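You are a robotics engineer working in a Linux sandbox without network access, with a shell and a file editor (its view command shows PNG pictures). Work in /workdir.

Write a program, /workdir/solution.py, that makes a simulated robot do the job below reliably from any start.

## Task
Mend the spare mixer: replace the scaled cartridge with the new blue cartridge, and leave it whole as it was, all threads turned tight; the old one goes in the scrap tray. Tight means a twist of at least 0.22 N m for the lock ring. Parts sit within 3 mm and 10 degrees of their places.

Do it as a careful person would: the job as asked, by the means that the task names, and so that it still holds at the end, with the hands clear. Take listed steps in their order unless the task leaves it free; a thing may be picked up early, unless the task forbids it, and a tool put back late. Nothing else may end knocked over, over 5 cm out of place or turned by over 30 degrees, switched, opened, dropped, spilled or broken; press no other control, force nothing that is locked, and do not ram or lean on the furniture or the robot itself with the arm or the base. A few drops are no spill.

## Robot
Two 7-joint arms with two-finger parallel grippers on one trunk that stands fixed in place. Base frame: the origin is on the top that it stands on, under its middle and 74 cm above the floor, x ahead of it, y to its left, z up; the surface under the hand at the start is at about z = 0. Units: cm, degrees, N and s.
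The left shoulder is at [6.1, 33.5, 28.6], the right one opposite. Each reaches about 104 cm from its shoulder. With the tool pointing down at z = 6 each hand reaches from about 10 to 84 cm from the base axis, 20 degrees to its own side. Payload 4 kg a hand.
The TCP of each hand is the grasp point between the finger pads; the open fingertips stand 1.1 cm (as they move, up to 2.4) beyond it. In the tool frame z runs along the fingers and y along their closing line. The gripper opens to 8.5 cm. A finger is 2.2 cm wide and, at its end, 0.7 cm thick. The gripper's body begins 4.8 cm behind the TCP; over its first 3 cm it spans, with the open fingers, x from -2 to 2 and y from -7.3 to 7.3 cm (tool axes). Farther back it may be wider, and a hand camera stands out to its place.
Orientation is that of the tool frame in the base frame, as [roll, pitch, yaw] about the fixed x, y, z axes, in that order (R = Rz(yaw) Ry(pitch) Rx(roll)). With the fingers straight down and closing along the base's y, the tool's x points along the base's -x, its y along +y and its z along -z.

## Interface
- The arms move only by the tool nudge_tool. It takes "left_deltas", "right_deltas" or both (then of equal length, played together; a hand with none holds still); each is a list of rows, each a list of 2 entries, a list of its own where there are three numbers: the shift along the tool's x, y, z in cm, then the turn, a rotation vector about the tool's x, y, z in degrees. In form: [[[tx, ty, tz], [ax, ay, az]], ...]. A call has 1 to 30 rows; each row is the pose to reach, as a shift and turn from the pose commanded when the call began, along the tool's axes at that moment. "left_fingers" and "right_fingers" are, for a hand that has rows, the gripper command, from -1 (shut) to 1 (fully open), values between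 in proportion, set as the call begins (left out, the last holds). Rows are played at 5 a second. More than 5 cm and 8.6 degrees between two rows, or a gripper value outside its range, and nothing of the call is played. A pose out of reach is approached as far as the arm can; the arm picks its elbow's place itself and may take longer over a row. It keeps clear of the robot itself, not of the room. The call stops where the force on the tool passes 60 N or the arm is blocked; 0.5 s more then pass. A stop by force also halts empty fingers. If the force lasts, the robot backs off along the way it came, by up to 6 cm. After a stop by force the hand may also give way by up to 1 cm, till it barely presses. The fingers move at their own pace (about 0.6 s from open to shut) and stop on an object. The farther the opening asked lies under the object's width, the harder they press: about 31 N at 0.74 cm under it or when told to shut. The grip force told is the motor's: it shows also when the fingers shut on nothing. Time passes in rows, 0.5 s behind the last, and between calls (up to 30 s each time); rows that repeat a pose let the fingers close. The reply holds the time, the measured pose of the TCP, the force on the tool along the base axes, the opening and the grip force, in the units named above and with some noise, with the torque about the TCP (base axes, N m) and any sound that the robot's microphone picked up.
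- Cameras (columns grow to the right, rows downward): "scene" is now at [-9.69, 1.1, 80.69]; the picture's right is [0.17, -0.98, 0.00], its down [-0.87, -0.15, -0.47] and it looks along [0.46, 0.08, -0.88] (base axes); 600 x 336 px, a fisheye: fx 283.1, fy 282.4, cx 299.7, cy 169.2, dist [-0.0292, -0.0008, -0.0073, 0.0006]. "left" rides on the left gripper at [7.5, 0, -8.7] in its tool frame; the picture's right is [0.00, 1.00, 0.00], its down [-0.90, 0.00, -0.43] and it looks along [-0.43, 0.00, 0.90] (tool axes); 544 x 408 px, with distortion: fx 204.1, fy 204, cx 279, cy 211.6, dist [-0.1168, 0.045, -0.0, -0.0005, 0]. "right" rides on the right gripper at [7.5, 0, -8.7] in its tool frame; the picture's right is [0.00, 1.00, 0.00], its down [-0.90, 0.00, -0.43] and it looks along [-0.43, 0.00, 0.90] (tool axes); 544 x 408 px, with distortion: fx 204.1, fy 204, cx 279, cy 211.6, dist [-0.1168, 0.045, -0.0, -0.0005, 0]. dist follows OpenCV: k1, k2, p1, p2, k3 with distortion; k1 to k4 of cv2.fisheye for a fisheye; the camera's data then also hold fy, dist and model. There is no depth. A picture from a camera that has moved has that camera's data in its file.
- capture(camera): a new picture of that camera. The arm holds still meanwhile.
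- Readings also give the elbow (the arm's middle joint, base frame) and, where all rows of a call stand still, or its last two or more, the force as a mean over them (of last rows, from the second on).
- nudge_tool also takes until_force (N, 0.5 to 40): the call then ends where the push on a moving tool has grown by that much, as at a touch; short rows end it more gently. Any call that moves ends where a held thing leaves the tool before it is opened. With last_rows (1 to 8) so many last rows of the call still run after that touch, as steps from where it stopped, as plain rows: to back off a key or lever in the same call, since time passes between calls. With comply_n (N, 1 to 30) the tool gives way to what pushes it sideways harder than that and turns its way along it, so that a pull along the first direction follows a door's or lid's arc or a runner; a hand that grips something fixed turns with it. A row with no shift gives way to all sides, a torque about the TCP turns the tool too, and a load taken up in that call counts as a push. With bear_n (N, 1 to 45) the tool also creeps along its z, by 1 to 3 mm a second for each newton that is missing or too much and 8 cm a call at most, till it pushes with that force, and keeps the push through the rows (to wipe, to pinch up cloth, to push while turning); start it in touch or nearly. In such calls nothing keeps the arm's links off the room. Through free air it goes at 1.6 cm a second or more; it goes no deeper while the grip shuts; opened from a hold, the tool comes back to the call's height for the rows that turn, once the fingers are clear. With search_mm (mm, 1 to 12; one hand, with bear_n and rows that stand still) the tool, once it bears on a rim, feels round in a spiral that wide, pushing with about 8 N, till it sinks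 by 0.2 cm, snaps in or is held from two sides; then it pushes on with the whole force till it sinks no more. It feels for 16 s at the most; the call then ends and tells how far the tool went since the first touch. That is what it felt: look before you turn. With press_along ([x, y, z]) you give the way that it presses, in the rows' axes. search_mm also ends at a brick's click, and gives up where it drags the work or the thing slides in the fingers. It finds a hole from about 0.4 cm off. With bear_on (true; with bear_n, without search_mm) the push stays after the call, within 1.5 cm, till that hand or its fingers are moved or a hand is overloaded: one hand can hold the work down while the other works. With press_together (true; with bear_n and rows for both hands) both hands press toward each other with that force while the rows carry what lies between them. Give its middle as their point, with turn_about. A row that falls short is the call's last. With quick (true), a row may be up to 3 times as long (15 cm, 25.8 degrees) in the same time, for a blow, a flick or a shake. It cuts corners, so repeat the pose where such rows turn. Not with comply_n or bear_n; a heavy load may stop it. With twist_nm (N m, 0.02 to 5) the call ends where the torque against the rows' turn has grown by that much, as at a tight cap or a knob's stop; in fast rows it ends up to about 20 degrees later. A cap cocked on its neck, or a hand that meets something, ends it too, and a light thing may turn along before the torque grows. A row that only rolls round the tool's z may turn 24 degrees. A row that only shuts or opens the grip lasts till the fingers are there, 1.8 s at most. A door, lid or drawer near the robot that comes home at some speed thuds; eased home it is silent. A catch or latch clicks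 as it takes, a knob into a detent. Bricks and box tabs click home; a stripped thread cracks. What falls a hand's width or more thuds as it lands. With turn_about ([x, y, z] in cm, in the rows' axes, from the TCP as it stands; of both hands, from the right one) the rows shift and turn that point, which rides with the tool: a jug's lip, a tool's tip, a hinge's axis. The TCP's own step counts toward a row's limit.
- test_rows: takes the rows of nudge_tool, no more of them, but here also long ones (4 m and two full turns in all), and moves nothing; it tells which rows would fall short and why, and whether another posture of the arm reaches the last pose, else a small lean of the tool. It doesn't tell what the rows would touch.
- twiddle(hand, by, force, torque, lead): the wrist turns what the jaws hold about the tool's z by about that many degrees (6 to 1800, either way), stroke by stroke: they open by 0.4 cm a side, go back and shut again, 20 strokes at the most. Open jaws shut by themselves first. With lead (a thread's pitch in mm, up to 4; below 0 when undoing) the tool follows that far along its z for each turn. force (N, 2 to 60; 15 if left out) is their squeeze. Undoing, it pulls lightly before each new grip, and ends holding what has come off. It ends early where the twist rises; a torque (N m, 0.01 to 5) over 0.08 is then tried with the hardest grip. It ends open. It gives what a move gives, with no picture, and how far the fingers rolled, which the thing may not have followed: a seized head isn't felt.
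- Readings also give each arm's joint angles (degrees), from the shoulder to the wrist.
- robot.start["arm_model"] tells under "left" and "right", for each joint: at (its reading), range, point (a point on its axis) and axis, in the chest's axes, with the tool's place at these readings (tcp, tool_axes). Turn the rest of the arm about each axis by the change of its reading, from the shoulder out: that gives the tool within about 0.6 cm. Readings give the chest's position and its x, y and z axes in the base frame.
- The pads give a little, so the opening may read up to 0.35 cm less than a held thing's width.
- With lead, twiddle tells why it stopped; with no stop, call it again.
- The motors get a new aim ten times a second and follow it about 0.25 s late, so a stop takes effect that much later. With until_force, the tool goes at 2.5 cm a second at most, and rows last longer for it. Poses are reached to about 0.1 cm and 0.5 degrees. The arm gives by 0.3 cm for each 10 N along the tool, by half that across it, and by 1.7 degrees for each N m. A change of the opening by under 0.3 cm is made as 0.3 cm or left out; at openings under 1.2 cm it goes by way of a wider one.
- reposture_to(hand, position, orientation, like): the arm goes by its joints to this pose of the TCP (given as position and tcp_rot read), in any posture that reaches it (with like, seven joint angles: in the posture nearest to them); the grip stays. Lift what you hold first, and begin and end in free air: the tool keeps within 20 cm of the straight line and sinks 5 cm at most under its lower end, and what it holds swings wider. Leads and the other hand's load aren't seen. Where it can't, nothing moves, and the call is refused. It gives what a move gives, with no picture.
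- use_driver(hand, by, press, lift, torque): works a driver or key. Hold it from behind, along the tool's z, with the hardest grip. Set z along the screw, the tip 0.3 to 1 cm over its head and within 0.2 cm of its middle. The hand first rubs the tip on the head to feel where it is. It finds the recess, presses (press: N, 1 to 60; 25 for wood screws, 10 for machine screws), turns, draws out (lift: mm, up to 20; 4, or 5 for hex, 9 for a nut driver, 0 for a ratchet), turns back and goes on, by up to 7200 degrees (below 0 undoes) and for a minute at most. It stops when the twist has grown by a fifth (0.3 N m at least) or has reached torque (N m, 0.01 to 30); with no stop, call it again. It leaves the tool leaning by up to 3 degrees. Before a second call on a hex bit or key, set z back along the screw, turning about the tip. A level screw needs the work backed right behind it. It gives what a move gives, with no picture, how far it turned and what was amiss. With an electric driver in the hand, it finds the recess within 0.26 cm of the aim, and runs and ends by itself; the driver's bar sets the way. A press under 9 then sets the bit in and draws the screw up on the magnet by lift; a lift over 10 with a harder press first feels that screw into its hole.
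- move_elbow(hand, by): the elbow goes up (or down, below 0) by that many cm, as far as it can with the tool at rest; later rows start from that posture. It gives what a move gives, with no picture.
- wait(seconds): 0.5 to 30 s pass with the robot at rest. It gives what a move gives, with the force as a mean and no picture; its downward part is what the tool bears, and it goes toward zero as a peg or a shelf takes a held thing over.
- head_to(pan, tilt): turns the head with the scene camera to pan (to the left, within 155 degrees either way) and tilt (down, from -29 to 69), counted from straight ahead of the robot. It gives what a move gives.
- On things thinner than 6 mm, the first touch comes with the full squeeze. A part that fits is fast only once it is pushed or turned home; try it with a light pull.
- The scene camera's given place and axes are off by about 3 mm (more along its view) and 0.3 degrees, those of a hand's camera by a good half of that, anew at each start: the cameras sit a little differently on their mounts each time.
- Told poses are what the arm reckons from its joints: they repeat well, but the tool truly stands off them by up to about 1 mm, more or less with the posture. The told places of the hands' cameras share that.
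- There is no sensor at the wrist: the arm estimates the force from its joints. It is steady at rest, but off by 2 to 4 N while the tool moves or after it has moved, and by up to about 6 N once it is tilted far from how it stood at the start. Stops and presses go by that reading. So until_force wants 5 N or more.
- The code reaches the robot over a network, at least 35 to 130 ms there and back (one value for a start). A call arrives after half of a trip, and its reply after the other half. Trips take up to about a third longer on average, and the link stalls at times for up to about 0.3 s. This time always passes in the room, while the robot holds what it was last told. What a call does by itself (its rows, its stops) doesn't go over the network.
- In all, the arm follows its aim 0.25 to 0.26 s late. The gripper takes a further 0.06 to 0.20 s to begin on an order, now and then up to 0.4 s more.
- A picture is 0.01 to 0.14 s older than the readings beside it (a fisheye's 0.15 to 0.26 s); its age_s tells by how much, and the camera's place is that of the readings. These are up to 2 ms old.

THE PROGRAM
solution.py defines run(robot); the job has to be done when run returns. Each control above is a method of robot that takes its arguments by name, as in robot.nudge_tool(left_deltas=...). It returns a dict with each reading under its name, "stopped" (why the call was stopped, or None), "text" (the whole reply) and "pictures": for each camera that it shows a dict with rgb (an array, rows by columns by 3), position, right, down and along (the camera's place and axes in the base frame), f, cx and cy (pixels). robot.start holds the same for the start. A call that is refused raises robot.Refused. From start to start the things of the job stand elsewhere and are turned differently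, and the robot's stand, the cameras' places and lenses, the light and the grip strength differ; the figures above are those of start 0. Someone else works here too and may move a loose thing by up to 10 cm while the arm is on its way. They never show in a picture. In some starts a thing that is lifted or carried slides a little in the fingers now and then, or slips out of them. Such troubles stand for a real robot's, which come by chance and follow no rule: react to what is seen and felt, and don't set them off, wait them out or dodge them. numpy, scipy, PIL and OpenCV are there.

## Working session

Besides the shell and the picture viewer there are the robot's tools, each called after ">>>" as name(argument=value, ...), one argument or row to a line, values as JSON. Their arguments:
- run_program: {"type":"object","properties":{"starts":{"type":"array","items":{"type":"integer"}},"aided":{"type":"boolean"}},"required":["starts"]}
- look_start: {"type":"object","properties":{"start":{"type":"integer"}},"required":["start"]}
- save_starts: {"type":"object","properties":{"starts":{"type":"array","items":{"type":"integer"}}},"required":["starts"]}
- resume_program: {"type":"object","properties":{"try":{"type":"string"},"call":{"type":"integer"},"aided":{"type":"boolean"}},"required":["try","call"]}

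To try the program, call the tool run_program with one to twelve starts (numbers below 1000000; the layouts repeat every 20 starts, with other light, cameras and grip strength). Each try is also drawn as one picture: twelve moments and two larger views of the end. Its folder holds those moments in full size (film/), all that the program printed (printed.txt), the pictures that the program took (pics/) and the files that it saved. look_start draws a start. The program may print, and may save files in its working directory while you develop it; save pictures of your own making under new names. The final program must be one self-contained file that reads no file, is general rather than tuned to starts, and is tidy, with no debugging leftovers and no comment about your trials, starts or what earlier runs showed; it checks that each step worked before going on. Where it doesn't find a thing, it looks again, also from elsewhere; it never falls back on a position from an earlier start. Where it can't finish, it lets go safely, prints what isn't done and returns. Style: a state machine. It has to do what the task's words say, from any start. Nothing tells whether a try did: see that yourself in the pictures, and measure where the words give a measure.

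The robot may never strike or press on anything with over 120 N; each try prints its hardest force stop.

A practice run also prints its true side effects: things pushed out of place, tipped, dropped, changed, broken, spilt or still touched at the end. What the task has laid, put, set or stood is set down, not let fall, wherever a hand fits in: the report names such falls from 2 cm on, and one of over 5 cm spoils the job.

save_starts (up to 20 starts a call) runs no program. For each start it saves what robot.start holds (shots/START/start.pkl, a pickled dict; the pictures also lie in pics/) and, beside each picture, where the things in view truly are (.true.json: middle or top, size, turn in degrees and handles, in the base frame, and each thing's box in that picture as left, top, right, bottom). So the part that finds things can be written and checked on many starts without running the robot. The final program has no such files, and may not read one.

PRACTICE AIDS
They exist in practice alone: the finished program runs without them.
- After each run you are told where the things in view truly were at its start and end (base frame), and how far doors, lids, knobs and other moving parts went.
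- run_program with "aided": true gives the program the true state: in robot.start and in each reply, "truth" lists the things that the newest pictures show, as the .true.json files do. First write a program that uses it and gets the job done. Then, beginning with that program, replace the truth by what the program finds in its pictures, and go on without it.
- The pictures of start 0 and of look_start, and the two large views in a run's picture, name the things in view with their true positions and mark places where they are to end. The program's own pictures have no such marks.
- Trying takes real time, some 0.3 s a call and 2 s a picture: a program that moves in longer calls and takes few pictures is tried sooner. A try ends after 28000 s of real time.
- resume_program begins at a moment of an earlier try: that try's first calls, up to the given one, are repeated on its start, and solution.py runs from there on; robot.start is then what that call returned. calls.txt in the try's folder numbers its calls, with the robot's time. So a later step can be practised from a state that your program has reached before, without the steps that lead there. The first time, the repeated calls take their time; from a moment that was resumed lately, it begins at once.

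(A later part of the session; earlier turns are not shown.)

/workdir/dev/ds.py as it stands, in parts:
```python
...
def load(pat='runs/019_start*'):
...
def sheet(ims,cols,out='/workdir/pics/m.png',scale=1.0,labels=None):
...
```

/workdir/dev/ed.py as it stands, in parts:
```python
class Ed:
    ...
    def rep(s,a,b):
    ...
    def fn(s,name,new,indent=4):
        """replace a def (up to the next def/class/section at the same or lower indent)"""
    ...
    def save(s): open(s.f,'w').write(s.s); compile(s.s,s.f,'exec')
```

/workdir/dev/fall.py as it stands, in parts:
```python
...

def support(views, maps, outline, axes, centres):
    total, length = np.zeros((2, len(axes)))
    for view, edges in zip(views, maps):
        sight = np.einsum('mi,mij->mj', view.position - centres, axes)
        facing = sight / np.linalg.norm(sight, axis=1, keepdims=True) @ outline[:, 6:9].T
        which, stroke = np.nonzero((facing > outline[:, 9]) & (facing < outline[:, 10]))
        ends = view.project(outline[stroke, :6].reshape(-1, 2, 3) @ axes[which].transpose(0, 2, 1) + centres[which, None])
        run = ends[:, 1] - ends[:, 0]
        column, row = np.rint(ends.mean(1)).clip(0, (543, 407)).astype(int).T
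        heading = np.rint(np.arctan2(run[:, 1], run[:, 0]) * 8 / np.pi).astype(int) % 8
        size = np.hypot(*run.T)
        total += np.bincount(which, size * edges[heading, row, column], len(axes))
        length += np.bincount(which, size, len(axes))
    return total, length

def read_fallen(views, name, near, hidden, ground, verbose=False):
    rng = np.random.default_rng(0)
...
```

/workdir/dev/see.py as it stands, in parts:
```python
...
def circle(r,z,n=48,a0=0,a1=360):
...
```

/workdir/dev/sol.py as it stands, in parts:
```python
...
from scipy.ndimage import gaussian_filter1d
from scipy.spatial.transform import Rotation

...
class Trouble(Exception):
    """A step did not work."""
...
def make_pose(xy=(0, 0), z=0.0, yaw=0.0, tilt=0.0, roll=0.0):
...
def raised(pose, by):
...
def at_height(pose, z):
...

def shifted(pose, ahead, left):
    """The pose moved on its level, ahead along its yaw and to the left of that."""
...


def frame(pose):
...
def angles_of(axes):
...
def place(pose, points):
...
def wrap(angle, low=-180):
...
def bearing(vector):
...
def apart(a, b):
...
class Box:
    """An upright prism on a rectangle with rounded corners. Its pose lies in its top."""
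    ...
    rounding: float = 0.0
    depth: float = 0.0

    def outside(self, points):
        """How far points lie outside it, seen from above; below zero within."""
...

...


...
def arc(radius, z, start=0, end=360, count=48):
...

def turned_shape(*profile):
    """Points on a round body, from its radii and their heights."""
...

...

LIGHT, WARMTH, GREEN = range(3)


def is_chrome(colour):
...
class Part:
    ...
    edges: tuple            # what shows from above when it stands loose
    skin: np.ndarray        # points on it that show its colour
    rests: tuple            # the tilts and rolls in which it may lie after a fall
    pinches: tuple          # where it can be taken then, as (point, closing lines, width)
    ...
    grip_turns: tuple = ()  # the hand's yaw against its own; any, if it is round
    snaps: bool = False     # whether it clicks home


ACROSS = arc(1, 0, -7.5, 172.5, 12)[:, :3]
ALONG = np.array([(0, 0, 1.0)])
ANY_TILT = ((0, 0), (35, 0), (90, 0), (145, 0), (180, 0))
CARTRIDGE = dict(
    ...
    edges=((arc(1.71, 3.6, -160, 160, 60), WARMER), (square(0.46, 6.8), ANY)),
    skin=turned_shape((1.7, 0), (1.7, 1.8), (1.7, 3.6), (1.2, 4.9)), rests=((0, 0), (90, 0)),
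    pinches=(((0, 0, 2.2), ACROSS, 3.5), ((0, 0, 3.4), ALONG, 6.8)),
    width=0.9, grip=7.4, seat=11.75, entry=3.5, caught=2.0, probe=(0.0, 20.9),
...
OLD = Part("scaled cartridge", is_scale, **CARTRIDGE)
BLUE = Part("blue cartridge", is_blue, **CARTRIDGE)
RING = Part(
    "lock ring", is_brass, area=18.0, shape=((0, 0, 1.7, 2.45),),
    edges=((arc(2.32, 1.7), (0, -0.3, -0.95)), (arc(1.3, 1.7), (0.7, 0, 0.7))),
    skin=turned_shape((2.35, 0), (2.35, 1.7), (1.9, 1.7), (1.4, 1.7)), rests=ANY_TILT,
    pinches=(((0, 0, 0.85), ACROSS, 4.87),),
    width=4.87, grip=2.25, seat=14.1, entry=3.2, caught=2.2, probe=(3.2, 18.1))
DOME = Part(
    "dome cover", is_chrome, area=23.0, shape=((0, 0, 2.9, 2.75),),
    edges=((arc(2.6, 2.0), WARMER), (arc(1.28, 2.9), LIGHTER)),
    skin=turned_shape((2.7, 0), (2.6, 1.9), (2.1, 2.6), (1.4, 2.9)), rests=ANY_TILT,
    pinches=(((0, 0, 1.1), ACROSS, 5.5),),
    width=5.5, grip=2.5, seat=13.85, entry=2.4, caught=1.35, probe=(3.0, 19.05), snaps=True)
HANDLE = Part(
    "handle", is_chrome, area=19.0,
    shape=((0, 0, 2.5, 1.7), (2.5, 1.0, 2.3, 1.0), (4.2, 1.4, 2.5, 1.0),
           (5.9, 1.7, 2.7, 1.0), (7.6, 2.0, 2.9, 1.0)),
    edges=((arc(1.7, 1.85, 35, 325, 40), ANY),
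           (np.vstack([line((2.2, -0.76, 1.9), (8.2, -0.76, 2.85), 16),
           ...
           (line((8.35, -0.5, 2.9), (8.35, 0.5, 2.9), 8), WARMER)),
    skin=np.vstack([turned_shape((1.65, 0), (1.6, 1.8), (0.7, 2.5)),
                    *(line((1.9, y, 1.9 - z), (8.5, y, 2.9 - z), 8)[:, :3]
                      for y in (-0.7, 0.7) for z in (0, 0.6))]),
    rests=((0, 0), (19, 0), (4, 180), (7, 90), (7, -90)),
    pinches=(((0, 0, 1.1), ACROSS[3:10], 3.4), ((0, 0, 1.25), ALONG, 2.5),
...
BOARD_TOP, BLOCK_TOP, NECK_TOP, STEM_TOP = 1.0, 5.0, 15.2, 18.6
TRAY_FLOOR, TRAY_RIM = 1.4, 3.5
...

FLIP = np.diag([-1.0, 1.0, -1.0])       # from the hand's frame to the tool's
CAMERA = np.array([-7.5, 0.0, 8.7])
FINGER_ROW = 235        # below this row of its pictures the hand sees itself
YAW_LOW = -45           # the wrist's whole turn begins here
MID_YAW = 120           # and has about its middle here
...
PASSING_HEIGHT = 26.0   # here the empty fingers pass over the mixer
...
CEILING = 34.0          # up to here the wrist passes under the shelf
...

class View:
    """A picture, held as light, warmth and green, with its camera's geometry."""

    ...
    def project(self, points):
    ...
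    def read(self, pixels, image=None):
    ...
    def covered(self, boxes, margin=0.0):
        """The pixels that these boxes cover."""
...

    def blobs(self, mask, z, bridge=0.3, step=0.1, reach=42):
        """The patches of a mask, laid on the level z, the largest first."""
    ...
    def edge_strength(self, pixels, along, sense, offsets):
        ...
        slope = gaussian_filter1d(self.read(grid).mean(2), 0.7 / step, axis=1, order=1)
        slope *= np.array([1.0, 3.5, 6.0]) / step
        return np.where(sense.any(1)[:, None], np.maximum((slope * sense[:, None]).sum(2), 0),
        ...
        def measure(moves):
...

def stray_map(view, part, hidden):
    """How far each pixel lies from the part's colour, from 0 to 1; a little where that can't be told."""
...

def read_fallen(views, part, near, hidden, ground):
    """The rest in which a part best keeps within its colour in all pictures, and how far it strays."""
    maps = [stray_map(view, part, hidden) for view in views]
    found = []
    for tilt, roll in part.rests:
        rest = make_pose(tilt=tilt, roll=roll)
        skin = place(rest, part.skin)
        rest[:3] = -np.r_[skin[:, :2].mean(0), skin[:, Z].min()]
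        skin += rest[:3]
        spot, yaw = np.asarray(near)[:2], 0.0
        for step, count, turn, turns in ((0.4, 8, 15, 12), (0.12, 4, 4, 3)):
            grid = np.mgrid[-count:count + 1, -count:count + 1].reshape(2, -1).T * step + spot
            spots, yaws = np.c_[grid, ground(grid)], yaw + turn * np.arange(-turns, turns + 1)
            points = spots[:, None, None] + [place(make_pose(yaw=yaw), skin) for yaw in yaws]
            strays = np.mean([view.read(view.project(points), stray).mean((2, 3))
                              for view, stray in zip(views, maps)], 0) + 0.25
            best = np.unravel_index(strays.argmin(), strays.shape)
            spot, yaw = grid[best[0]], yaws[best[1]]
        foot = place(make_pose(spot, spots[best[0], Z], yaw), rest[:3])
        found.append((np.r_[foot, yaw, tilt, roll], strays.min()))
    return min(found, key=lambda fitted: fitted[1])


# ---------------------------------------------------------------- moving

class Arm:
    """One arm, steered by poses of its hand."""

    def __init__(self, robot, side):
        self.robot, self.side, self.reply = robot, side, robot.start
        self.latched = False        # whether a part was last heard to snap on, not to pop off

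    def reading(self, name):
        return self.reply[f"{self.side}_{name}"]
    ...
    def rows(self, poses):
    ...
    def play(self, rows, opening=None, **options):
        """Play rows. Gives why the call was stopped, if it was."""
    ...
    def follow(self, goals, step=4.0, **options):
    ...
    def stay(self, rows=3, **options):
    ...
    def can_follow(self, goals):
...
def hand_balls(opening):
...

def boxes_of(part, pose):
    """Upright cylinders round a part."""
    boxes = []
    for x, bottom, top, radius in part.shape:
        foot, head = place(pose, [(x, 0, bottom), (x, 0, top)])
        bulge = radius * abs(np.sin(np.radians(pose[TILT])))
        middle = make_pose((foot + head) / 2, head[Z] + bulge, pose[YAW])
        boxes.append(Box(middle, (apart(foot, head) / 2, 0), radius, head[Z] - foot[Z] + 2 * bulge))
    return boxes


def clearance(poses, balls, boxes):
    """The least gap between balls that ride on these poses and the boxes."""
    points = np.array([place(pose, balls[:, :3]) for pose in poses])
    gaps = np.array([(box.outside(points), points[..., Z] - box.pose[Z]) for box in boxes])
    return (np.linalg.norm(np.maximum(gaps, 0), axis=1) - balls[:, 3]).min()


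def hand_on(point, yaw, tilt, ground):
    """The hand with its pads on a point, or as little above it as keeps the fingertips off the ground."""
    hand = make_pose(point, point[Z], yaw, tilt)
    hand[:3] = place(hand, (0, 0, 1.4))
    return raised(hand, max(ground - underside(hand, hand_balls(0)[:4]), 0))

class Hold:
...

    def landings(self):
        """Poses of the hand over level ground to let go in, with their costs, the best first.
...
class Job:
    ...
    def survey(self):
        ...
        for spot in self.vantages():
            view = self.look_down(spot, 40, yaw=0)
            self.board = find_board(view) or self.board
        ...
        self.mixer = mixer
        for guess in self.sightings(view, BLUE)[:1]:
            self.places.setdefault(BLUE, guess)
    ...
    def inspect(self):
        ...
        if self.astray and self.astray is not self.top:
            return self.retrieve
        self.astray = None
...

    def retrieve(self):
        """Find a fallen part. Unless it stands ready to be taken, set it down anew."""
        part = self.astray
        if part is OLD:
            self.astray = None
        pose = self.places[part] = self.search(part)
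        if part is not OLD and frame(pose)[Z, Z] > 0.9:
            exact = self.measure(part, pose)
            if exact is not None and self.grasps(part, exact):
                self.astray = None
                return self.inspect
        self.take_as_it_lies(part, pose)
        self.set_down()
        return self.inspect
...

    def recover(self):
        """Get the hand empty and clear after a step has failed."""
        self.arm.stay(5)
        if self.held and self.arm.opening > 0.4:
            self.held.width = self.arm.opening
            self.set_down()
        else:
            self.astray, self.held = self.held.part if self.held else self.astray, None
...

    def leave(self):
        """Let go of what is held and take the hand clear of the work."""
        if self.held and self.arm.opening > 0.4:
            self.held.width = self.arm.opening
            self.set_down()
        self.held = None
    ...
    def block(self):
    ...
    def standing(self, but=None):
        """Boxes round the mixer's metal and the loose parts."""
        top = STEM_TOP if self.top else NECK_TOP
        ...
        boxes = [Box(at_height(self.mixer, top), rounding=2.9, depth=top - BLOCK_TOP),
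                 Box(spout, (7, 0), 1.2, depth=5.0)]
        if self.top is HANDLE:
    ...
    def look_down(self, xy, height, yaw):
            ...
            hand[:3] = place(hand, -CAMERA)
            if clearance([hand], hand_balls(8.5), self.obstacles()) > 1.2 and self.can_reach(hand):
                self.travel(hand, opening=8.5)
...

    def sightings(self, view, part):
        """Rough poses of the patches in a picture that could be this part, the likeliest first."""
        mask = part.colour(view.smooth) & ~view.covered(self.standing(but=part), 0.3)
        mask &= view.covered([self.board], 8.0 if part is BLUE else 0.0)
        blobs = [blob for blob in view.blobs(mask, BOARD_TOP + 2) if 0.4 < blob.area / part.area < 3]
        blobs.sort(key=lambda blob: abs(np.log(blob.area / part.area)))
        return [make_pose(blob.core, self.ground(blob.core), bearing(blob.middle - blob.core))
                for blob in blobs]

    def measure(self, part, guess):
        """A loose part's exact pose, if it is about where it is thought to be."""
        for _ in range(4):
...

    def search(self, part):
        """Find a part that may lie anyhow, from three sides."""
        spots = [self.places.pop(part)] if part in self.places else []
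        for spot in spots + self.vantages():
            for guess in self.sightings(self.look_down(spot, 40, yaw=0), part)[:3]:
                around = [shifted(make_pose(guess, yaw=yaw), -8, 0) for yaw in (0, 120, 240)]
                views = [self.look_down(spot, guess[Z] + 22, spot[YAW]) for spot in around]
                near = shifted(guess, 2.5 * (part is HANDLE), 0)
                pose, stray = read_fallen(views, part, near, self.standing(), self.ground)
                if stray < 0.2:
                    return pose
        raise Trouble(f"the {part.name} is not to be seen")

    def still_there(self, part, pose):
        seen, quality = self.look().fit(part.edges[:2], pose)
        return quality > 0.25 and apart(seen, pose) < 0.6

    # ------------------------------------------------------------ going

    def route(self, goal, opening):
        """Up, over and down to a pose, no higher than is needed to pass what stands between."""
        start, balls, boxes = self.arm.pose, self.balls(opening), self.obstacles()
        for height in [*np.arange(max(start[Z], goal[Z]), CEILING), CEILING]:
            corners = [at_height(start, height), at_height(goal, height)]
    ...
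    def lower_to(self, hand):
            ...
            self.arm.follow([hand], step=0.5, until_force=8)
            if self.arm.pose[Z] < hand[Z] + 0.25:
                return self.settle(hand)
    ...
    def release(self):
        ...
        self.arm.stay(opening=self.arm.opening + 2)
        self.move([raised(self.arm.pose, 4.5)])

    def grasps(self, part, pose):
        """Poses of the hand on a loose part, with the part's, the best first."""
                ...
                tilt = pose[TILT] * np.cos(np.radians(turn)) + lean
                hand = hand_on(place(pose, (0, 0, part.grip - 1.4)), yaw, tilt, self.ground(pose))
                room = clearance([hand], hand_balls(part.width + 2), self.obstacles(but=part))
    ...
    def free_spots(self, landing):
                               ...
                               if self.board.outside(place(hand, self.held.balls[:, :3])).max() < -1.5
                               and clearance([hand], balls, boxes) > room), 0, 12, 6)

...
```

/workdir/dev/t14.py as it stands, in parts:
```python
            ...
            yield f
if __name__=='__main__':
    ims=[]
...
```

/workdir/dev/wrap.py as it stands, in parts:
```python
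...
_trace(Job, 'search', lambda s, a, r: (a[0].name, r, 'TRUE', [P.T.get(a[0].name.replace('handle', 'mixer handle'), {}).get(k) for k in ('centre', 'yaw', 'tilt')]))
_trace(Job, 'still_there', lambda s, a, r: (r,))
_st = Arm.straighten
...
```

```bash
cd /workdir/dev && cp sol.py sol_v3pre.py && cat > e6.py <<'EOF'
from ed import Ed
e=Ed('sol.py')
e.rep('''def shifted(pose, ahead, left):''','''def backed(pose, by):
    """The pose moved along its own z."""
    return np.r_[place(pose, (0, 0, by)), pose[3:]]


def shifted(pose, ahead, left):''')
e.rep('''    depth: float = 0.0

    def outside''','''    depth: float = 50.0

    def outside''')
e.fn('turned_shape','''# An outline is a row of short strokes as (one end, other end, normal, least, most).
# A stroke shows while the line of sight's share along its normal lies between the last two.

def strokes(points, normals, least, most=2.0):
    count = len(points) - 1
    return np.c_[points[:-1], points[1:], np.broadcast_to(normals, (count, 3)),
                 np.tile((least, most), (count, 1))]


def ridge(start, end, normal, least=-0.5, most=2.0):
    count = int(np.linalg.norm(np.subtract(end, start)) / 0.7) + 2
    return strokes(np.linspace(start, end, count), normal / np.linalg.norm(normal), least, most)


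def rim(radius, z, rise, least=-0.5, count=20):
    """A round edge whose normals rise by this angle."""
    points = arc(radius, z, -180 / count, 360 + 180 / count, count + 1)[:, :3]
    normals = arc(np.cos(np.radians(rise)), np.sin(np.radians(rise)), count=count)[:, :3]
    return strokes(points, normals, least)


def flank(low, high):
    """The side of a cone between two circles, each as (radius, z). It shows where sight grazes it."""
    normal = high[1] - low[1], low[0] - high[0]
    ends = zip(*(arc(*circle, count=24)[:, :3] for circle in (low, high, normal)))
    return np.vstack([ridge(*end, -0.11, 0.11) for end in ends])
''',0)
e.rep('''    skin: np.ndarray        # points on it that show its colour
''','''    outline: np.ndarray     # what shows of it from any side
''')
e.rep('''    snaps: bool = False     # whether it clicks home
''','''    snaps: bool = False     # whether it clicks home

    @property
    def skin(self):
        return self.outline[::2, :3]
''')
e.rep('''    skin=turned_shape((1.7, 0), (1.7, 1.8), (1.7, 3.6), (1.2, 4.9)), rests=((0, 0), (90, 0)),
''','''    outline=np.vstack([rim(1.75, 0, -45), flank((1.75, 0), (1.75, 3.6)), rim(1.75, 3.6, 45),
                       flank((1.25, 3.7), (1.25, 4.9)), rim(1.25, 4.9, 45, -0.3),
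                       flank((0.53, 5.0), (0.53, 6.8)), rim(0.55, 6.8, 45, -0.3, count=8)]),
    rests=((0, 0), (55, 0), (90, 0), (135, 0)),
''')
e.rep('''    skin=turned_shape((2.35, 0), (2.35, 1.7), (1.9, 1.7), (1.4, 1.7)), rests=ANY_TILT,
    pinches=(((0, 0, 0.85), ACROSS, 4.87),),
''','''    outline=np.vstack([rim(2.15, 0, -90, 0.1), rim(2.38, 0, -45), flank((2.4, 0), (2.4, 1.7)),
                       rim(2.35, 1.7, 45), rim(1.3, 1.7, 90, 0.1), rim(1.3, 1.5, -110, 0.6)]),
    rests=ANY_TILT, pinches=(((0, 0, 0.85), ACROSS, 4.87),),
''')
e.rep('''    skin=turned_shape((2.7, 0), (2.6, 1.9), (2.1, 2.6), (1.4, 2.9)), rests=ANY_TILT,
    pinches=(((0, 0, 1.1), ACROSS, 5.5),),
''','''    outline=np.vstack([rim(2.55, 0, -90, 0.1), rim(2.72, 0, -90, -0.3), rim(2.62, 1.9, 45, 0.0),
                       rim(1.3, 2.9, 90, 0.1), rim(1.28, 2.85, 90, 0.1), rim(1.28, 2.8, -105, 0.75)]),
    rests=ANY_TILT, pinches=(((0, 0, 1.1), ACROSS, 5.5),),
''')
a=e.s.index('    skin=np.vstack([turned_shape((1.65'); b=e.s.index('    rests=((0, 0), (19, 0)')
e.s=e.s[:a]+'''    outline=np.vstack([
        rim(0.55, 0, -90, 0.3, count=8), rim(1.7, 0, -45), flank((1.7, 0), (1.7, 1.85)),
        rim(1.68, 1.9, 30), flank((1.6, 2.0), (0.7, 2.45)),
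        *(ridge((2.0, 0.75 * y, 1.57 + 0.3 * z), (8.4, 0.75 * y, 2.6 + 0.3 * z), (0, y, z))
          for y in (-1, 1) for z in (-1, 1)),
        *(ridge((8.4, -0.75, 2.6 + 0.3 * z), (8.4, 0.75, 2.6 + 0.3 * z), (1, 0, z)) for z in (-1, 1))]),
'''+e.s[b:]
e.rep('''LIGHT, WARMTH, GREEN = range(3)
''','''LIGHT, WARMTH, GREEN = range(3)
WEIGHTS = np.float32([1.0, 3.5, 6.0])       # what a step in each of them counts for
''')
e.rep("slope *= np.array([1.0, 3.5, 6.0]) / step","slope *= WEIGHTS / step")
e.rep('''    def blobs(self, mask''','''    def stands_out(self):
        """The pixels of small, sharply drawn things."""
        levels = np.uint8(np.clip(self.smooth * WEIGHTS * 50 + 128, 0, 255))
        sharp = cv2.morphologyEx(levels, cv2.MORPH_GRADIENT, np.ones((5, 5), np.uint8)).max(2) > 12
        return closed(sharp, 11) & (cv2.absdiff(levels, cv2.medianBlur(levels, 51)).max(2) > 8)

    def edge_maps(self, hidden):
        """How clearly edges run in each of eight headings, from a loose to a strict match."""
        down, right = np.gradient(cv2.GaussianBlur(self.colour, (0, 0), 0.8) * WEIGHTS, axis=(0, 1))
        slopes = np.array([np.linalg.norm(down * np.cos(heading) - right * np.sin(heading), axis=2)
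                           for heading in np.arange(8, dtype=np.float32) * np.pi / 8])
        top = slopes.max(0) + 1e-6
        known = ~self.covered(hidden, 0.2)
        known[FINGER_ROW:] = known[0] = known[:, 0] = known[:, -1] = False
        edges = np.tanh(top / 0.16) * (slopes / top) ** 6 * known
        maps = []
        for reach in (3, 2, 1):
            disc = cv2.getStructuringElement(cv2.MORPH_ELLIPSE, (2 * reach + 1,) * 2)
            near = [cv2.GaussianBlur(cv2.dilate(edge, disc), (0, 0), 0.5 + 0.6 * reach) for edge in edges]
            maps.append((np.array(near) - 0.45) * known)
        return maps

    def blobs(self, mask''')
e.rep('''class View:
''','''def closed(mask, size):
    return cv2.morphologyEx(np.uint8(mask), cv2.MORPH_CLOSE, np.ones((size, size), np.uint8)) > 0


class View:
''')
e.fn('stray_map','''def support(views, maps, outline, axes, centres):
    """How much edge the pictures show along an outline in many poses, and its length in them."""
    total, length = np.zeros((2, len(axes)))
    for view, edges in zip(views, maps):
        sight = np.einsum("mi,mij->mj", view.position - centres, axes)
        facing = sight / np.linalg.norm(sight, axis=1, keepdims=True) @ outline[:, 6:9].T
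        which, stroke = np.nonzero((facing > outline[:, 9]) & (facing < outline[:, 10]))
        ends = outline[stroke, :6].reshape(-1, 2, 3) @ axes[which].transpose(0, 2, 1)
        ends = view.project(ends + centres[which, None])
        right, down = (ends[:, 1] - ends[:, 0]).T
        column, row = np.rint(ends.mean(1)).clip(0, np.subtract(edges.shape[:0:-1], 1)).astype(int).T
        heading = np.rint(np.arctan2(down, right) * 8 / np.pi).astype(int) % 8
        total += np.bincount(which, np.hypot(right, down) * edges[heading, row, column], len(axes))
        length += np.bincount(which, np.hypot(right, down), len(axes))
    return total, length
''',0)
e.fn('read_fallen','''def read_fallen(views, part, near, hidden, ground):
    """The pose of a part that may lie anyhow, and how clearly it shows, from several sides.

    Poses are scattered round each of its rests, and the best are varied ever more finely.
    """
    random, scatter, brood = np.random.default_rng(0), 1500, 50
    middle = (part.skin.max(0) + part.skin.min(0)) / 2
    outline, skin = part.outline - np.r_[middle, middle, np.zeros(5)], part.skin[::2] - middle
    loose, fair, strict = zip(*(view.edge_maps(hidden) for view in views))
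    rounds = ((loose, 16, 0.35), (loose, 12, 0.3), (fair, 8, 0.2), (fair, 6, 0.15),
              (strict, 4, 0.12), (strict, 3, 0.08), (strict, 2, 0.06), (strict, 1, 0.04))
    found = []
    for rest in part.rests:
        angles = np.c_[random.uniform(0, 360, scatter), np.tile(rest, (scatter, 1))]
        axes = Rotation.from_euler("ZYX", angles, degrees=True).as_matrix()
        spots = random.normal(near[:2], 1.5, (scatter, 2))
        centres = np.c_[spots, ground(spots) - (axes[:, Z] @ skin.T).min(1)]
        score = support(views, loose, outline, axes, centres)[0]
        for maps, keep, size in rounds:
            parents = np.repeat(np.argsort(-score)[:keep], brood)
            steps = random.normal(0, size, (len(parents), 6))
            steps[::brood] = 0
            axes = Rotation.from_rotvec(steps[:, 3:] / 3).as_matrix() @ axes[parents]
            centres = centres[parents] + steps[:, :3]
            points = skin @ axes.transpose(0, 2, 1) + centres[:, None]
            centres[:, Z] += (ground(points, inset=0.6) - points[..., Z] - 0.25).max(1).clip(0)
            score, length = support(views, maps, outline, axes, centres)
            best = score.reshape(keep, brood).argmax(1) + brood * np.arange(keep)
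            axes, centres, score, length = axes[best], centres[best], score[best], length[best]
        pose = np.r_[centres[0] - axes[0] @ middle, angles_of(axes[0])]
        found.append((score[0], pose, score[0] / length[0]))
    return max(found, key=lambda fitted: fitted[0])[1:]
''',0)
e.fn('boxes_of','''def boxes_of(part, pose):
    """Upright boxes round a part."""
    boxes = []
    for x, bottom, top, radius in part.shape:
        foot, head = place(pose, [(x, 0, bottom), (x, 0, top)])
        height = abs(head[Z] - foot[Z]) + 2 * radius * np.hypot(*frame(pose)[:2, Z])
        middle = make_pose((foot + head) / 2, (foot[Z] + head[Z] + height) / 2, bearing(head - foot))
        boxes.append(Box(middle, (apart(foot, head) / 2, 0), radius, height))
    return boxes
''',0)
e.fn('clearance','''def clearance(poses, balls, boxes):
    """The least gap between balls that ride on these poses and the boxes."""
    points = np.array([place(pose, balls[:, :3]) for pose in poses])
    gaps = np.array([(box.outside(points),
                      np.abs(points[..., Z] - box.pose[Z] + box.depth / 2) - box.depth / 2)
                     for box in boxes])
    return (np.linalg.norm(np.maximum(gaps, 0), axis=1) - balls[:, 3]).min()
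''',0)
e.fn('hand_on','''def hand_on(point, yaw, tilt, ground):
    """The hand with its pads on a point, or just so far above it that its tips clear the ground."""
    hand = backed(make_pose(point, point[Z], yaw, tilt), PADS)
    return raised(hand, max(ground - underside(hand, hand_balls(0)[:4]), 0))
''',0)
e.rep('''CAMERA = np.array([-7.5, 0.0, 8.7])
''','''CAMERA = np.array([-7.5, 0.0, 8.7])
PADS = 1.4              # a part is pinched this far beyond the TCP
''')
e.rep("part.grip - 1.4","part.grip - PADS")
e.fn('landings','''    def fits(self, opening):
        """Whether the open hand is clear of the part."""
        hand = hand_balls(opening)
        return (cdist(self.balls[:, :3], hand[:, :3]) > hand[:, 3]).all()

    def landings(self):
        """Poses of the hand over level ground to let go in, with their costs, the best first.

        The part is to be near upright, or else lever down, and to fall as little as can be.
        """
        upright = -np.degrees(np.arctan2(self.axes[X, Z], self.axes[Z, Z]))
        side = np.sign(self.axes[Y, Z])
        rolls = (0, 45 * side, 60 * side) if abs(self.axes[Y, Z]) > 0.6 else (0,)
        balls, choices = hand_balls(self.width + 2), []
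        for tilt, roll in product((np.clip(upright, -75, 75), *range(-75, 76, 15)), rolls):
            hand = make_pose(tilt=tilt, roll=roll)
            up = (frame(hand) @ self.axes)[Z]
            rest = -underside(hand, self.balls)
            fall = max(-0.1 - underside(hand, balls) - rest, 0)
            askew = np.degrees(np.arccos(np.clip(up[Z], -1, 1))) + 20 * up[X] * self.part.snaps
            choices.append((askew + 6 * fall + 0.05 * abs(tilt), raised(hand, rest + fall)))
        return sorted(choices, key=lambda choice: choice[0])
''')
e.rep(" + 20 * up[X] * self.part.snaps"," + 20 * up[X] * (self.part is HANDLE)")
e.rep('''from scipy.spatial.transform''','''from scipy.spatial.distance import cdist
from scipy.spatial.transform''')
e.fn('retrieve','''    def retrieve(self):
        """Find a fallen part. Unless it stands ready to be taken, set it down anew."""
        part = self.astray
        if part is OLD:
            self.astray = None
        pose = self.search(part)
        if part is not OLD and self.stands_ready(part, pose):
            self.astray = None
        else:
            self.take_as_it_lies(part, pose)
            self.set_down()
        return self.inspect
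''')
e.fn('recover','''    def recover(self):
        """Get the hand empty and clear after a step has failed."""
        self.let_go()
        if self.board is None:
            return self.find_work
        return self.survey if self.mixer is None else self.inspect
''')
e.fn('leave','''    def leave(self):
        """Take the empty hand clear of the work."""
        self.let_go()
        self.move([at_height(self.arm.pose, CEILING)])
''')
e.rep('''    def grasps(self, part, pose):''','''    def let_go(self):
        """Set down what is still held, or note where it was lost, and raise the open hand."""
        self.arm.stay(5)
        if self.held and self.arm.opening > 0.4:
            self.held.width = self.arm.opening
            return self.set_down()
        if self.held:
            self.astray, self.held = self.held.part, None
            self.places[self.astray] = make_pose(self.arm.pose, BOARD_TOP)
        self.arm.stay(opening=self.arm.opening + 1.5)
        self.arm.follow([backed(self.arm.pose, 4)], step=1.5)
        self.move([at_height(self.arm.pose, max(self.arm.pose[Z], PASSING_HEIGHT))])

    def stands_ready(self, part, pose):
        """Whether a part stands square where the hand can get at it."""
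        axis = frame(pose)[:, Z]
        exact = self.measure(part, pose) if axis[Z] > 0.9 else None
        return exact is not None and frame(exact)[:, Z] @ axis > 0.992 and bool(self.grasps(part, exact))

    def grasps(self, part, pose):''')
e.fn('ground','''    def ground(self, xy, inset=0.0):
        """The height of what a loose part rests on at these places."""
        tops = {BLOCK_TOP: self.block(), TRAY_FLOOR: self.tray, BOARD_TOP: self.board}
        return np.select([box.outside(xy) < -inset for box in tops.values()], list(tops))
''')
e.rep('''                 Box(spout, (7, 0), 1.2, depth=5.0)]''','''                 Box(spout, (7, 0), 1.2, depth=5.0), TRUNK]''')
e.rep('''"""Boxes round the mixer's metal and the loose parts."""''','''"""Boxes round the mixer's metal, the loose parts and the robot's own trunk."""''')
e.rep('''FLIP = np.diag''','''TRUNK = Box(make_pose(z=6), rounding=5.0, depth=6)
FLIP = np.diag''')
e.fn('look_down','''    def look_down(self, xy, height, yaw, turns=range(-150, 181, 30)):
        """Take a picture with the camera straight above a place, at about this height and yaw."""
        rises = [rise for rise in (0, 3, 6, 10, 14) if height + rise - CAMERA[Z] <= CEILING]
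        for rise, turn in sorted(product(rises, turns), key=lambda off: 25 * off[0] + abs(off[1])):
            hand = make_pose(xy, height + rise, wrap(yaw + turn, YAW_LOW))
            hand[:3] = place(hand, -CAMERA)
            if clearance([hand], hand_balls(8.5), self.obstacles()) > 1.2 and self.can_reach(hand):
                self.travel(hand, opening=8.5)
                return self.look()
        raise Trouble("no place to look from is in reach")

    def look_round(self, spot):
        """Pictures of a place from above and from the sides that can be reached."""
        views = []
        with suppress(Trouble):
            views.append(self.look_down(spot, spot[Z] + 18.5, 90))
        for yaw in (0, 90, 180, 270):
            side = shifted(make_pose(spot, yaw=yaw), 11, 0)
            with suppress(Trouble):
                views.append(self.look_down(side, spot[Z] + 18.5, yaw + 90, (0, 30, -30, 150, -150, 180)))
        return views
''')
e.fn('sightings','''    def sightings(self, view, part):
        """Rough poses of the patches in a picture that could be this part, the likeliest first."""
        around = Box(shifted(self.board.pose, 0, 8.5), np.add(self.board.half, (12, 9)), depth=0)
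        mask = part.colour(view.smooth) & view.stands_out() & view.covered([around])
        mask &= ~view.covered(self.standing(but=part), 0.3)
        blobs = [blob for blob in view.blobs(closed(mask, 7), BOARD_TOP + 2, bridge=2.0)
                 if 0.2 < blob.area / part.area < 4 and blob.girth > 0.6]
        blobs.sort(key=lambda blob: abs(np.log(blob.area / part.area)))
        return [make_pose(blob.core, self.ground(blob.core), bearing(blob.middle - blob.core))
                for blob in blobs]
''')
e.fn('search','''    def search(self, part):
        """Find a part that may lie anyhow, beginning where it was last known to be."""
        last, tried = self.places.pop(part, self.board.pose), []
        for spot in [last, *self.vantages()]:
            with suppress(Trouble):
                guesses = self.sightings(self.look_down(spot, 40, yaw=0), part)
                for guess in sorted(guesses, key=lambda guess: apart(guess, last)):
                    if any(apart(guess, other) < 2 for other in tried):
                        continue
                    tried.append(guess)
                    near = shifted(guess, 2.5 * (part is HANDLE), 0)
                    if len(views := self.look_round(near)) > 1:
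                        pose, clarity = read_fallen(views, part, near, self.standing(), self.ground)
                        if clarity > (0.12 if part.colour is is_chrome else 0.0):
                            self.places[part] = pose
                            return pose
        raise Trouble(f"the {part.name} is not to be seen")
''')
e.rep('''        start, balls, boxes = self.arm.pose, self.balls(opening), self.obstacles()
''','''        start, balls = self.arm.pose, self.balls(opening)
        boxes = [*self.obstacles(), Box(self.board.pose, (100, 100))]
''')
e.rep("            if self.arm.pose[Z] < hand[Z] + 0.25:","            if np.linalg.norm((self.arm.pose - hand)[:3]) < 0.3:")
e.rep("        self.move([raised(self.arm.pose, 4.5)])\n","        self.move([backed(self.arm.pose, 4.5)])\n")
e.fn('take_as_it_lies','''    def pinches(self, part, pose):
        """Poses of the hand on a part that lies anyhow, with their costs and the widths between the pads."""
        boxes = self.obstacles(but=part)
        for point, lines, width in part.pinches:
            balls, centre = hand_balls(width + 1.5), place(pose, point)
            level = [way for way in lines @ frame(pose).T if abs(way[Z]) < 0.25]
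            for way, side, tilt in product(level, (-90, 90), range(-60, 61, 15)):
                ground = self.ground(centre + np.outer((-1, 0, 1), way) * (width / 2 + 1)).max() + 0.1
                hand = hand_on(centre, wrap(bearing(way) + side, YAW_LOW), tilt, ground)
                approach = [hand, backed(hand, 2.5), *(raised(backed(hand, 5), by) for by in (0, 3, 6, 9))]
                room, hold = clearance(approach, balls, boxes), Hold(part, pose, hand, width)
                if (room > 0 and ground < centre[Z] and hold.fits(width + 1.5)
                        and underside(hand, balls[balls[:, Z] > 3]) > max(ground, BOARD_TOP)):
                    cost = hold.landings()[0][0] + 0.08 * abs(tilt) + 4 * np.hypot(*point[:2])
                    yield cost - 5 * min(room, 1.5), hand, width

    def take_as_it_lies(self, part, pose):
        """Grip a fallen part so that the hand can turn it as near upright as may be."""
        for _, hand, width in sorted(self.pinches(part, pose), key=lambda choice: choice[0]):
            if self.can_reach(backed(hand, 5), hand):
                self.travel(backed(hand, 5), opening=width + 1.5)
                self.lower_to(hand)
                self.grab(part, pose, hand, width, slack=0.8)
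                return self.move([backed(hand, 5)], step=1.0)
        raise Trouble(f"the hand cannot get at the {part.name}")
''')
e.fn('can_reach','''    def can_reach(self, goal, *further):
        """Whether the hand can get to a pose and on to further ones, and from there up again."""
        way_back = at_height(goal, max(goal[Z], PASSING_HEIGHT))
        return self.arm.can_follow([*self.route(goal, self.arm.opening), *further, goal, way_back])
''')
e.rep("and clearance([hand], balls, boxes) > room), 0, 12, 6)","and clearance([hand, backed(hand, 4.5)], balls, boxes) > room), 0, 12, 6)")
e.save()
EOF
python e6.py && grep -n "Box(" sol.py | cut -c1-170
```

```text
287:TRUNK = Box(make_pose(z=6), rounding=5.0, depth=6)
407:            box = Box(pose, (max(size) * step / 2, min(size) * step / 2))
479:            return Box(at_height(blob.box.pose, TRAY_RIM), (5.5, 4.5), depth=TRAY_RIM - BOARD_TOP)
486:    inland = Box(board.pose, np.subtract(board.half, 1.0))
721:        boxes.append(Box(middle, (apart(foot, head) / 2, 0), radius, height))
1004:        return Box(make_pose(middle, BLOCK_TOP, self.mixer[YAW]), (9.3, 5.5), depth=BLOCK_TOP - BOARD_TOP)
1015:        boxes = [Box(at_height(self.mixer, top), rounding=2.9, depth=top - BLOCK_TOP),
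1016:                 Box(spout, (7, 0), 1.2, depth=5.0), TRUNK]
1026:            return [Box(at_height(self.board.pose, SAFE_HEIGHT - 6), self.board.half)]
1031:            boxes.append(Box(middle, (length - abs(x), width - abs(y)), 0.25))
1034:            boxes.append(Box(make_pose(middle, 4.5 * (step + 1), self.board.pose[YAW]), (45, 10)))
1037:            boxes.append(Box(make_pose(middle, 14, self.board.pose[YAW]), (15, 45)))
1102:        around = Box(shifted(self.board.pose, 0, 8.5), np.add(self.board.half, (12, 9)), depth=0)
1165:        boxes = [*self.obstacles(), Box(self.board.pose, (100, 100))]
```

```bash
cd /workdir/dev && sed -i 's/inland = Box(board.pose, np.subtract(board.half, 1.0))/inland = Box(board.pose, np.subtract(board.half, 1.0), depth=0)/' sol.py && python - <<'EOF'
from t15 import *
ims=[]
sel=[f for f in ALL if f['true']['centre'][0]<8]
for f in sel[:4]:
    for x in f['xs'][1:3]:
        v=view(x); im=x['pic']['rgb'].copy()
        for r,z,c in ((5,0,(0,255,0)),(8,0,(255,0,255)),(5,6,(0,255,255))):
            for p in v.project(arc(r,z,count=60)[:,:3]): cv2.circle(im,tuple(np.rint(p.clip(-99,999)).astype(int)),1,c,-1)
        ims.append(im[:300]); print(np.round(v.position,1))
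ds.sheet(ims,3,scale=0.85)
EOF
```

```text
[  6.6 -15.8  19.7]
[ 17.6 -16.7  18. ]
[ 2.4 -8.6 19.8]
[13.5 -8.3 18. ]
[ 4.9  5.1 19.8]
[15.6  4.7 18.5]
[ 7.9  3.8 19.8]
[18.2  3.5 18.4]
```

View /workdir/pics/m.png

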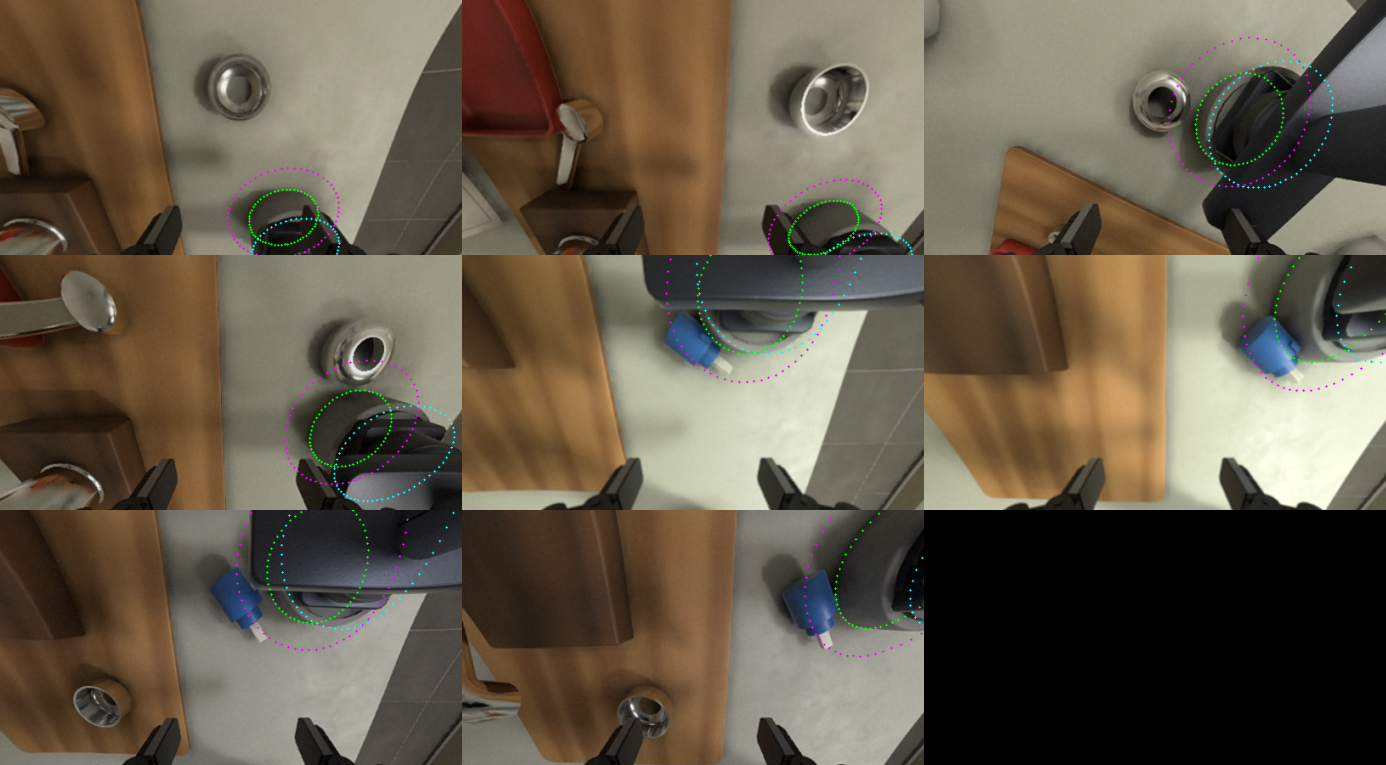

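```bash
cd /workdir/dev && sed -i 's/^TRUNK = .*/TRUNK = Box(make_pose(z=13), rounding=5.0, depth=13)/' sol.py && cat > prep_inject.py <<'EOF'

LIMIT = 1500
def prepare(job):
    rng = np.random.default_rng(int(abs(P.start['left_position'][0]) * 100) + globals().get('SEED', 0))
    plan = {}
    for part in globals().get('DROP', (HANDLE, DOME, RING, OLD, BLUE)):
        plan[part] = 'put_away' if part is OLD else 'put_on' if part is BLUE else rng.choice(['put_away', 'put_on'])
    follow = job.arm.follow
    def dropping(goals, step=4.0, **o):
        if job.held and step == 2.5 and plan.get(job.held.part) == P.state:
            del plan[job.held.part]
            poses = job.arm.way(goals, step, 8.0)
            high = [i for i, p in enumerate(poses[:28]) if underside(p, job.held.balls) > 11 and 3.5 < apart(p, job.mixer)] or [min(len(poses) // 2, 28)]
            k = int(rng.choice(high))
            if job.arm.play(job.arm.rows(poses[:k + 1])): return job.arm.reply['stopped']
            log('   INJECT', job.held.part.name, poses[k][:3] - job.mixer[:3])
            job.arm.play(job.arm.rows([poses[k]] * 2 + [at_height(p, poses[k][Z]) for p in poses[k + 1:k + 2]]), opening=job.held.width + 1.0)
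            job.arm.stay(opening=0)
            return 'the held thing left the tool'
        return follow(goals, step, **o)
    job.arm.follow = dropping
    job.visits[job.recover] = -5
EOF
python - <<'EOF'
s=open('wrap.py').read()
s=s.replace("_trace(Job, 'still_there'","_trace(Job, 'stands_ready', lambda s, a, r: (r,))\n_trace(Job, 'still_there'")
open('wrap.py','w').write(s)
EOF
cat > sr.py <<'EOF'
import sys,glob,re
for d in sorted(glob.glob('/workdir/runs/%s*'%sys.argv[1]),key=lambda s:int(re.findall(r'start(\d+)',s)[0])):
    L=open(d+'/log.txt').read().split('\n')
    print('==',d.split('/')[-1],([l for l in L if l.startswith('END')]+[''])[0][:16])
    st='';last=None;n=0
    for l in L:
        l=re.sub(r' q\d\.\d\d/\d+\.\d\d','',l).strip(); l=re.sub(r' +',' ',l)
        if re.match(r'[A-Z_]+ call',l): st=l.split()[0][:8]+'@'+l.split()[2]; continue
        show=l.startswith(('##','search','INJECT')) or 'Error' in l or ('!! STOP' in l and 'torque grew' not in l and not st.startswith('PRESS'))
        if st.startswith('RETR') and l.startswith(('grab','release')): show=True
        if st.startswith('RETR') and l.startswith('fallen') and float(l.split()[-2])<0.13: show=True
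        if 'slipped' in l and last and last.startswith('INJECT'): show=False
        if show:
            l=re.sub(r'(\d+\.\d)\d',r'\1',l) if not l.startswith('fallen') else l
            print('  ',st,l[:130]); last=l; n+=1
            if n>int(sys.argv[2]) if len(sys.argv)>2 else 0: print('   ...'); break
EOF
cat sol.py wrap.py prep_inject.py > ../solution.py
```

```text
(no output)
```

>>> run_program(
  starts=[4,11],
  aided=true,
)

```text
start 4: the program ran to its end; ended at 1315 s after 1500 calls; force stops 0; side effects: mixer worn was dropped, not set down; picture: runs/031_start4/film.png
truly, at the start (base frame, cm): blue cartridge middle [28.3, 18.4, 4.4], turned 142.0 degrees; dome cover middle [30.1, -6.5, 15.3], turned -90.0 degrees; mixer handle middle [30.1, -3.1, 18.5], turned -90.0 degrees; mixer scrap top [34.6, -24.5, 1.4], turned -90.0 degrees; scrap tray middle [34.6, -24.5, 2.3], turned -90.0 degrees; spare mixer middle [30.1, -1.6, 8.1], turned -90.0 degrees; mixer leaflet middle [56.2, -25.6, 13.3], turned -95.0 degrees; mixer parts board middle [28.6, -4.0, 0.5], turned -90.0 degrees; tidy parts board middle [54.1, -19.0, 78.7], turned -90.0 degrees
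truly, at the end (base frame, cm): blue cartridge middle [28.3, 18.4, 4.4], turned 142.0 degrees; lock ring middle [24.6, -22.9, 1.9], turned 45.0 degrees; dome cover middle [19.5, -21.5, 2.5], turned -89.0 degrees; mixer handle middle [19.8, -11.6, 2.5], turned -90.0 degrees; scaled cartridge middle [24.2, -30.4, 2.6], turned -76.0 degrees; mixer scrap top [34.6, -24.5, 1.4], turned -90.0 degrees; scrap tray middle [34.6, -24.5, 2.3], turned -90.0 degrees; spare mixer middle [30.1, -1.6, 8.1], turned -90.0 degrees; mixer parts board middle [28.6, -4.0, 0.5], turned -90.0 degrees; mixer leaflet middle [56.2, -25.6, 13.3], turned -95.0 degrees
put_away: the lock ring has slipped
put_away: the scaled cartridge has slipped
retrieve: the scaled cartridge is not to be seen
retrieve: the scaled cartridge is not to be seen
retrieve: the scaled cartridge is not to be seen
retrieve: the scaled cartridge is not to be seen
retrieve: the scaled cartridge is not to be seen
retrieve: the scaled cartridge is not to be seen
retrieve: the scaled cartridge is not to be seen
retrieve: the scaled cartridge is not to be seen
retrieve: the scaled cartridge is not to be seen
retrieve: the scaled cartridge is not to be seen
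retrieve: the scaled cartridge is not to be seen
retrieve: the scaled cartridge is not to be seen
retrieve: the scaled cartridge is not to be seen
retrieve: the scaled cartridge is not to be seen
retrieve: the scaled cartridge is not to be seen
lf.route(goal, self.arm.opening), *further, goal, way_back])
           ~~~~~~~~~~~~~~~~~~~^^^^^^^^^^^^^^^^^^^^^^^^^^^^^^^^^^^^^^^^^^^^^^^^^^^^^^^^^^^^^^^^^
  File "solution.py", line 694, in can_follow
    return "every row is in reach" in self.robot.test_rows(**{f"{self.side}_deltas": rows})
                                      ~~~~~~~~~~~~~~~~~~~~^^^^^^^^^^^^^^^^^^^^^^^^^^^^^^^^^
  File "solution.py", line 1436, in g
    if s.n > globals().get('LIMIT', 900): raise RuntimeError('call limit')
                                          ^^^^^^^^^^^^^^^^^^^^^^^^^^^^^^^^
RuntimeError: call limit

start 11: the program ran to its end; ended at 708 s after 1500 calls; force stops 0; side effects: none; picture: runs/031_start11/film.png
truly, at the start (base frame, cm): blue cartridge middle [33.0, 21.6, 4.4], turned 98.0 degrees; dome cover middle [35.1, -1.5, 15.3], turned -90.0 degrees; mixer handle middle [35.1, 1.9, 18.5], turned -90.0 degrees; mixer scrap top [39.6, -19.5, 1.4], turned -90.0 degrees; spare mixer middle [35.1, 3.4, 8.1], turned -90.0 degrees; scrap tray middle [39.6, -19.5, 2.3], turned -90.0 degrees; mixer parts board middle [33.6, 1.0, 0.5], turned -90.0 degrees; mixer leaflet middle [61.1, -23.2, 13.3], turned -95.0 degrees
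truly, at the end (base frame, cm): blue cartridge middle [33.2, 21.6, 4.4], turned 98.0 degrees; lock ring middle [35.1, -1.5, 14.9], turned -90.0 degrees; dome cover middle [25.5, -20.1, 3.8], turned 29.0 degrees; mixer handle middle [25.0, -7.1, 2.5], turned -91.0 degrees; scaled cartridge middle [35.1, -1.6, 15.2], turned -90.0 degrees; mixer scrap top [39.7, -19.5, 1.4], turned -89.0 degrees; scrap tray middle [39.7, -19.5, 2.3], turned -89.0 degrees; mixer leaflet middle [61.1, -23.2, 13.3], turned -95.0 degrees; spare mixer middle [35.1, 3.4, 8.1], turned -90.0 degrees; mixer parts board middle [33.6, 1.0, 0.5], turned -90.0 degrees
put_away: the dome cover has slipped
retrieve: the dome cover is not to be seen
retrieve: the dome cover is not to be seen
retrieve: the dome cover is not to be seen
retrieve: the dome cover is not to be seen
retrieve: the dome cover is not to be seen
retrieve: the dome cover is not to be seen
retrieve: the dome cover is not to be seen
retrieve: the dome cover is not to be seen
retrieve: the dome cover is not to be seen
retrieve: the dome cover is not to be seen
lf.route(goal, self.arm.opening), *further, goal, way_back])
           ~~~~~~~~~~~~~~~~~~~^^^^^^^^^^^^^^^^^^^^^^^^^^^^^^^^^^^^^^^^^^^^^^^^^^^^^^^^^^^^^^^^^
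  File "solution.py", line 694, in can_follow
    return "every row is in reach" in self.robot.test_rows(**{f"{self.side}_deltas": rows})
                                      ~~~~~~~~~~~~~~~~~~~~^^^^^^^^^^^^^^^^^^^^^^^^^^^^^^^^^
  File "solution.py", line 1436, in g
    if s.n > globals().get('LIMIT', 900): raise RuntimeError('call limit')
                                          ^^^^^^^^^^^^^^^^^^^^^^^^^^^^^^^^
RuntimeError: call limit
```

```bash
cd /workdir/dev && python sr.py 031 9; cat > t20.py <<'EOF'
from t14 import *
# show overview pictures of a run after a call, with the sightings' mask
def show(run,part,c0,n=6,state='retrieve'):
    D=[x for x in ds.load('runs/'+run) if x['call']>c0 and x['state']==state][:n]; ims=[];labs=[]
    for x in D:
        v=view(x); im=x['pic']['rgb'].copy(); m=part.colour(v.smooth)&v.stands_out()
        im[m]=im[m]//2+np.uint8([0,120,0]); t=x['known'][part.name.replace('handle','mixer handle')]
        cv2.circle(im,tuple(np.rint(v.project(np.array(t['centre']))).astype(int)),28,(255,0,255),1); ims.append(im[:240]); labs.append('%d %s'%(x['call'],np.rint(v.position)))
    return ims,labs
if __name__=='__main__':
    a=show('031_start4',OLD,150,3); b=show('031_start11',DOME,30,6)
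    ds.sheet(a[0]+b[0],3,labels=a[1]+b[1],scale=0.9)
EOF
python t20.py
```

```text
== 031_start4 END 1501 1314.9 
   PUT_AWAY@83 INJECT lock ring [ -5.6 -16.3 23.5]
   RETRIEVE@95 search lock ring [ 24.6 -22.9 0.7 207.8 0.1 0.1] TRUE [[24.6, -22.9, 1.9], 45.0, 0]
   PUT_AWAY@138 INJECT scaled cartridge [ 4.0 -15.7 25.7]
   RETRIEVE@150 fallen scaled cartridge [ 27.4 -29.48 2.5 284.81 86.98 91.14] -0.018 3.5
   RETRIEVE@150 ## retrieve: the scaled cartridge is not to be seen
   RETRIEVE@229 fallen scaled cartridge [ 30.54 -28.12 2.83 298.92 74.01 94.52] -0.097 3.4
   RETRIEVE@229 fallen scaled cartridge [ 27.46 -29.42 2.57 290.8 72.98 96.33] -0.027 3.6
   RETRIEVE@229 ## retrieve: the scaled cartridge is not to be seen
   RETRIEVE@344 fallen scaled cartridge [ 27.41 -29.47 2.5 281.32 85.58 87.63] -0.017 3.5
   RETRIEVE@344 ## retrieve: the scaled cartridge is not to be seen
   ...
== 031_start11 END 1501 700.8 [
   PUT_AWAY@38 INJECT dome cover [-3.8 -5.7 23.7]
   RETRIEVE@50 search dome cover [ 32.2 -22.4 4.1 -7.3 0.8 -178.7] TRUE [[32.2, -22.4, 2.5], -140.0, 180]
   RETRIEVE@50 grab dome cover [ 30.9 -22.3 3.7 172.5 59.9 0. ] [-0.9 0.0 -0.8] 5.5
   RETRIEVE@50 release [ 22.0 12.6 6.7 59.7 -59.7 -0.3 ]
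   RETRIEVE@96 search dome cover [ 27.2 22.6 4.0 -32.6 1.8 -179.7] TRUE [[27.2, 22.8, 2.5], 130.0, 180]
   RETRIEVE@96 grab dome cover [ 27.8 22.6 4.1 177.3 -30. 0. ] [ 0.4 0.0 -0.4] 5.5
   RETRIEVE@96 release [ 23.0 -14.9 6.6 119.1 60.2 -0.2 ]
   RETRIEVE@182 fallen dome cover [ 24.68 -18.9 3.86 209.24 81.25 -90.96] 0.059 3.0
   RETRIEVE@182 fallen dome cover [ 10.55 -33.84 3.84 254.43 74.26 -100.93] -0.019 1.4
   RETRIEVE@182 ## retrieve: the dome cover is not to be seen
   ...
```

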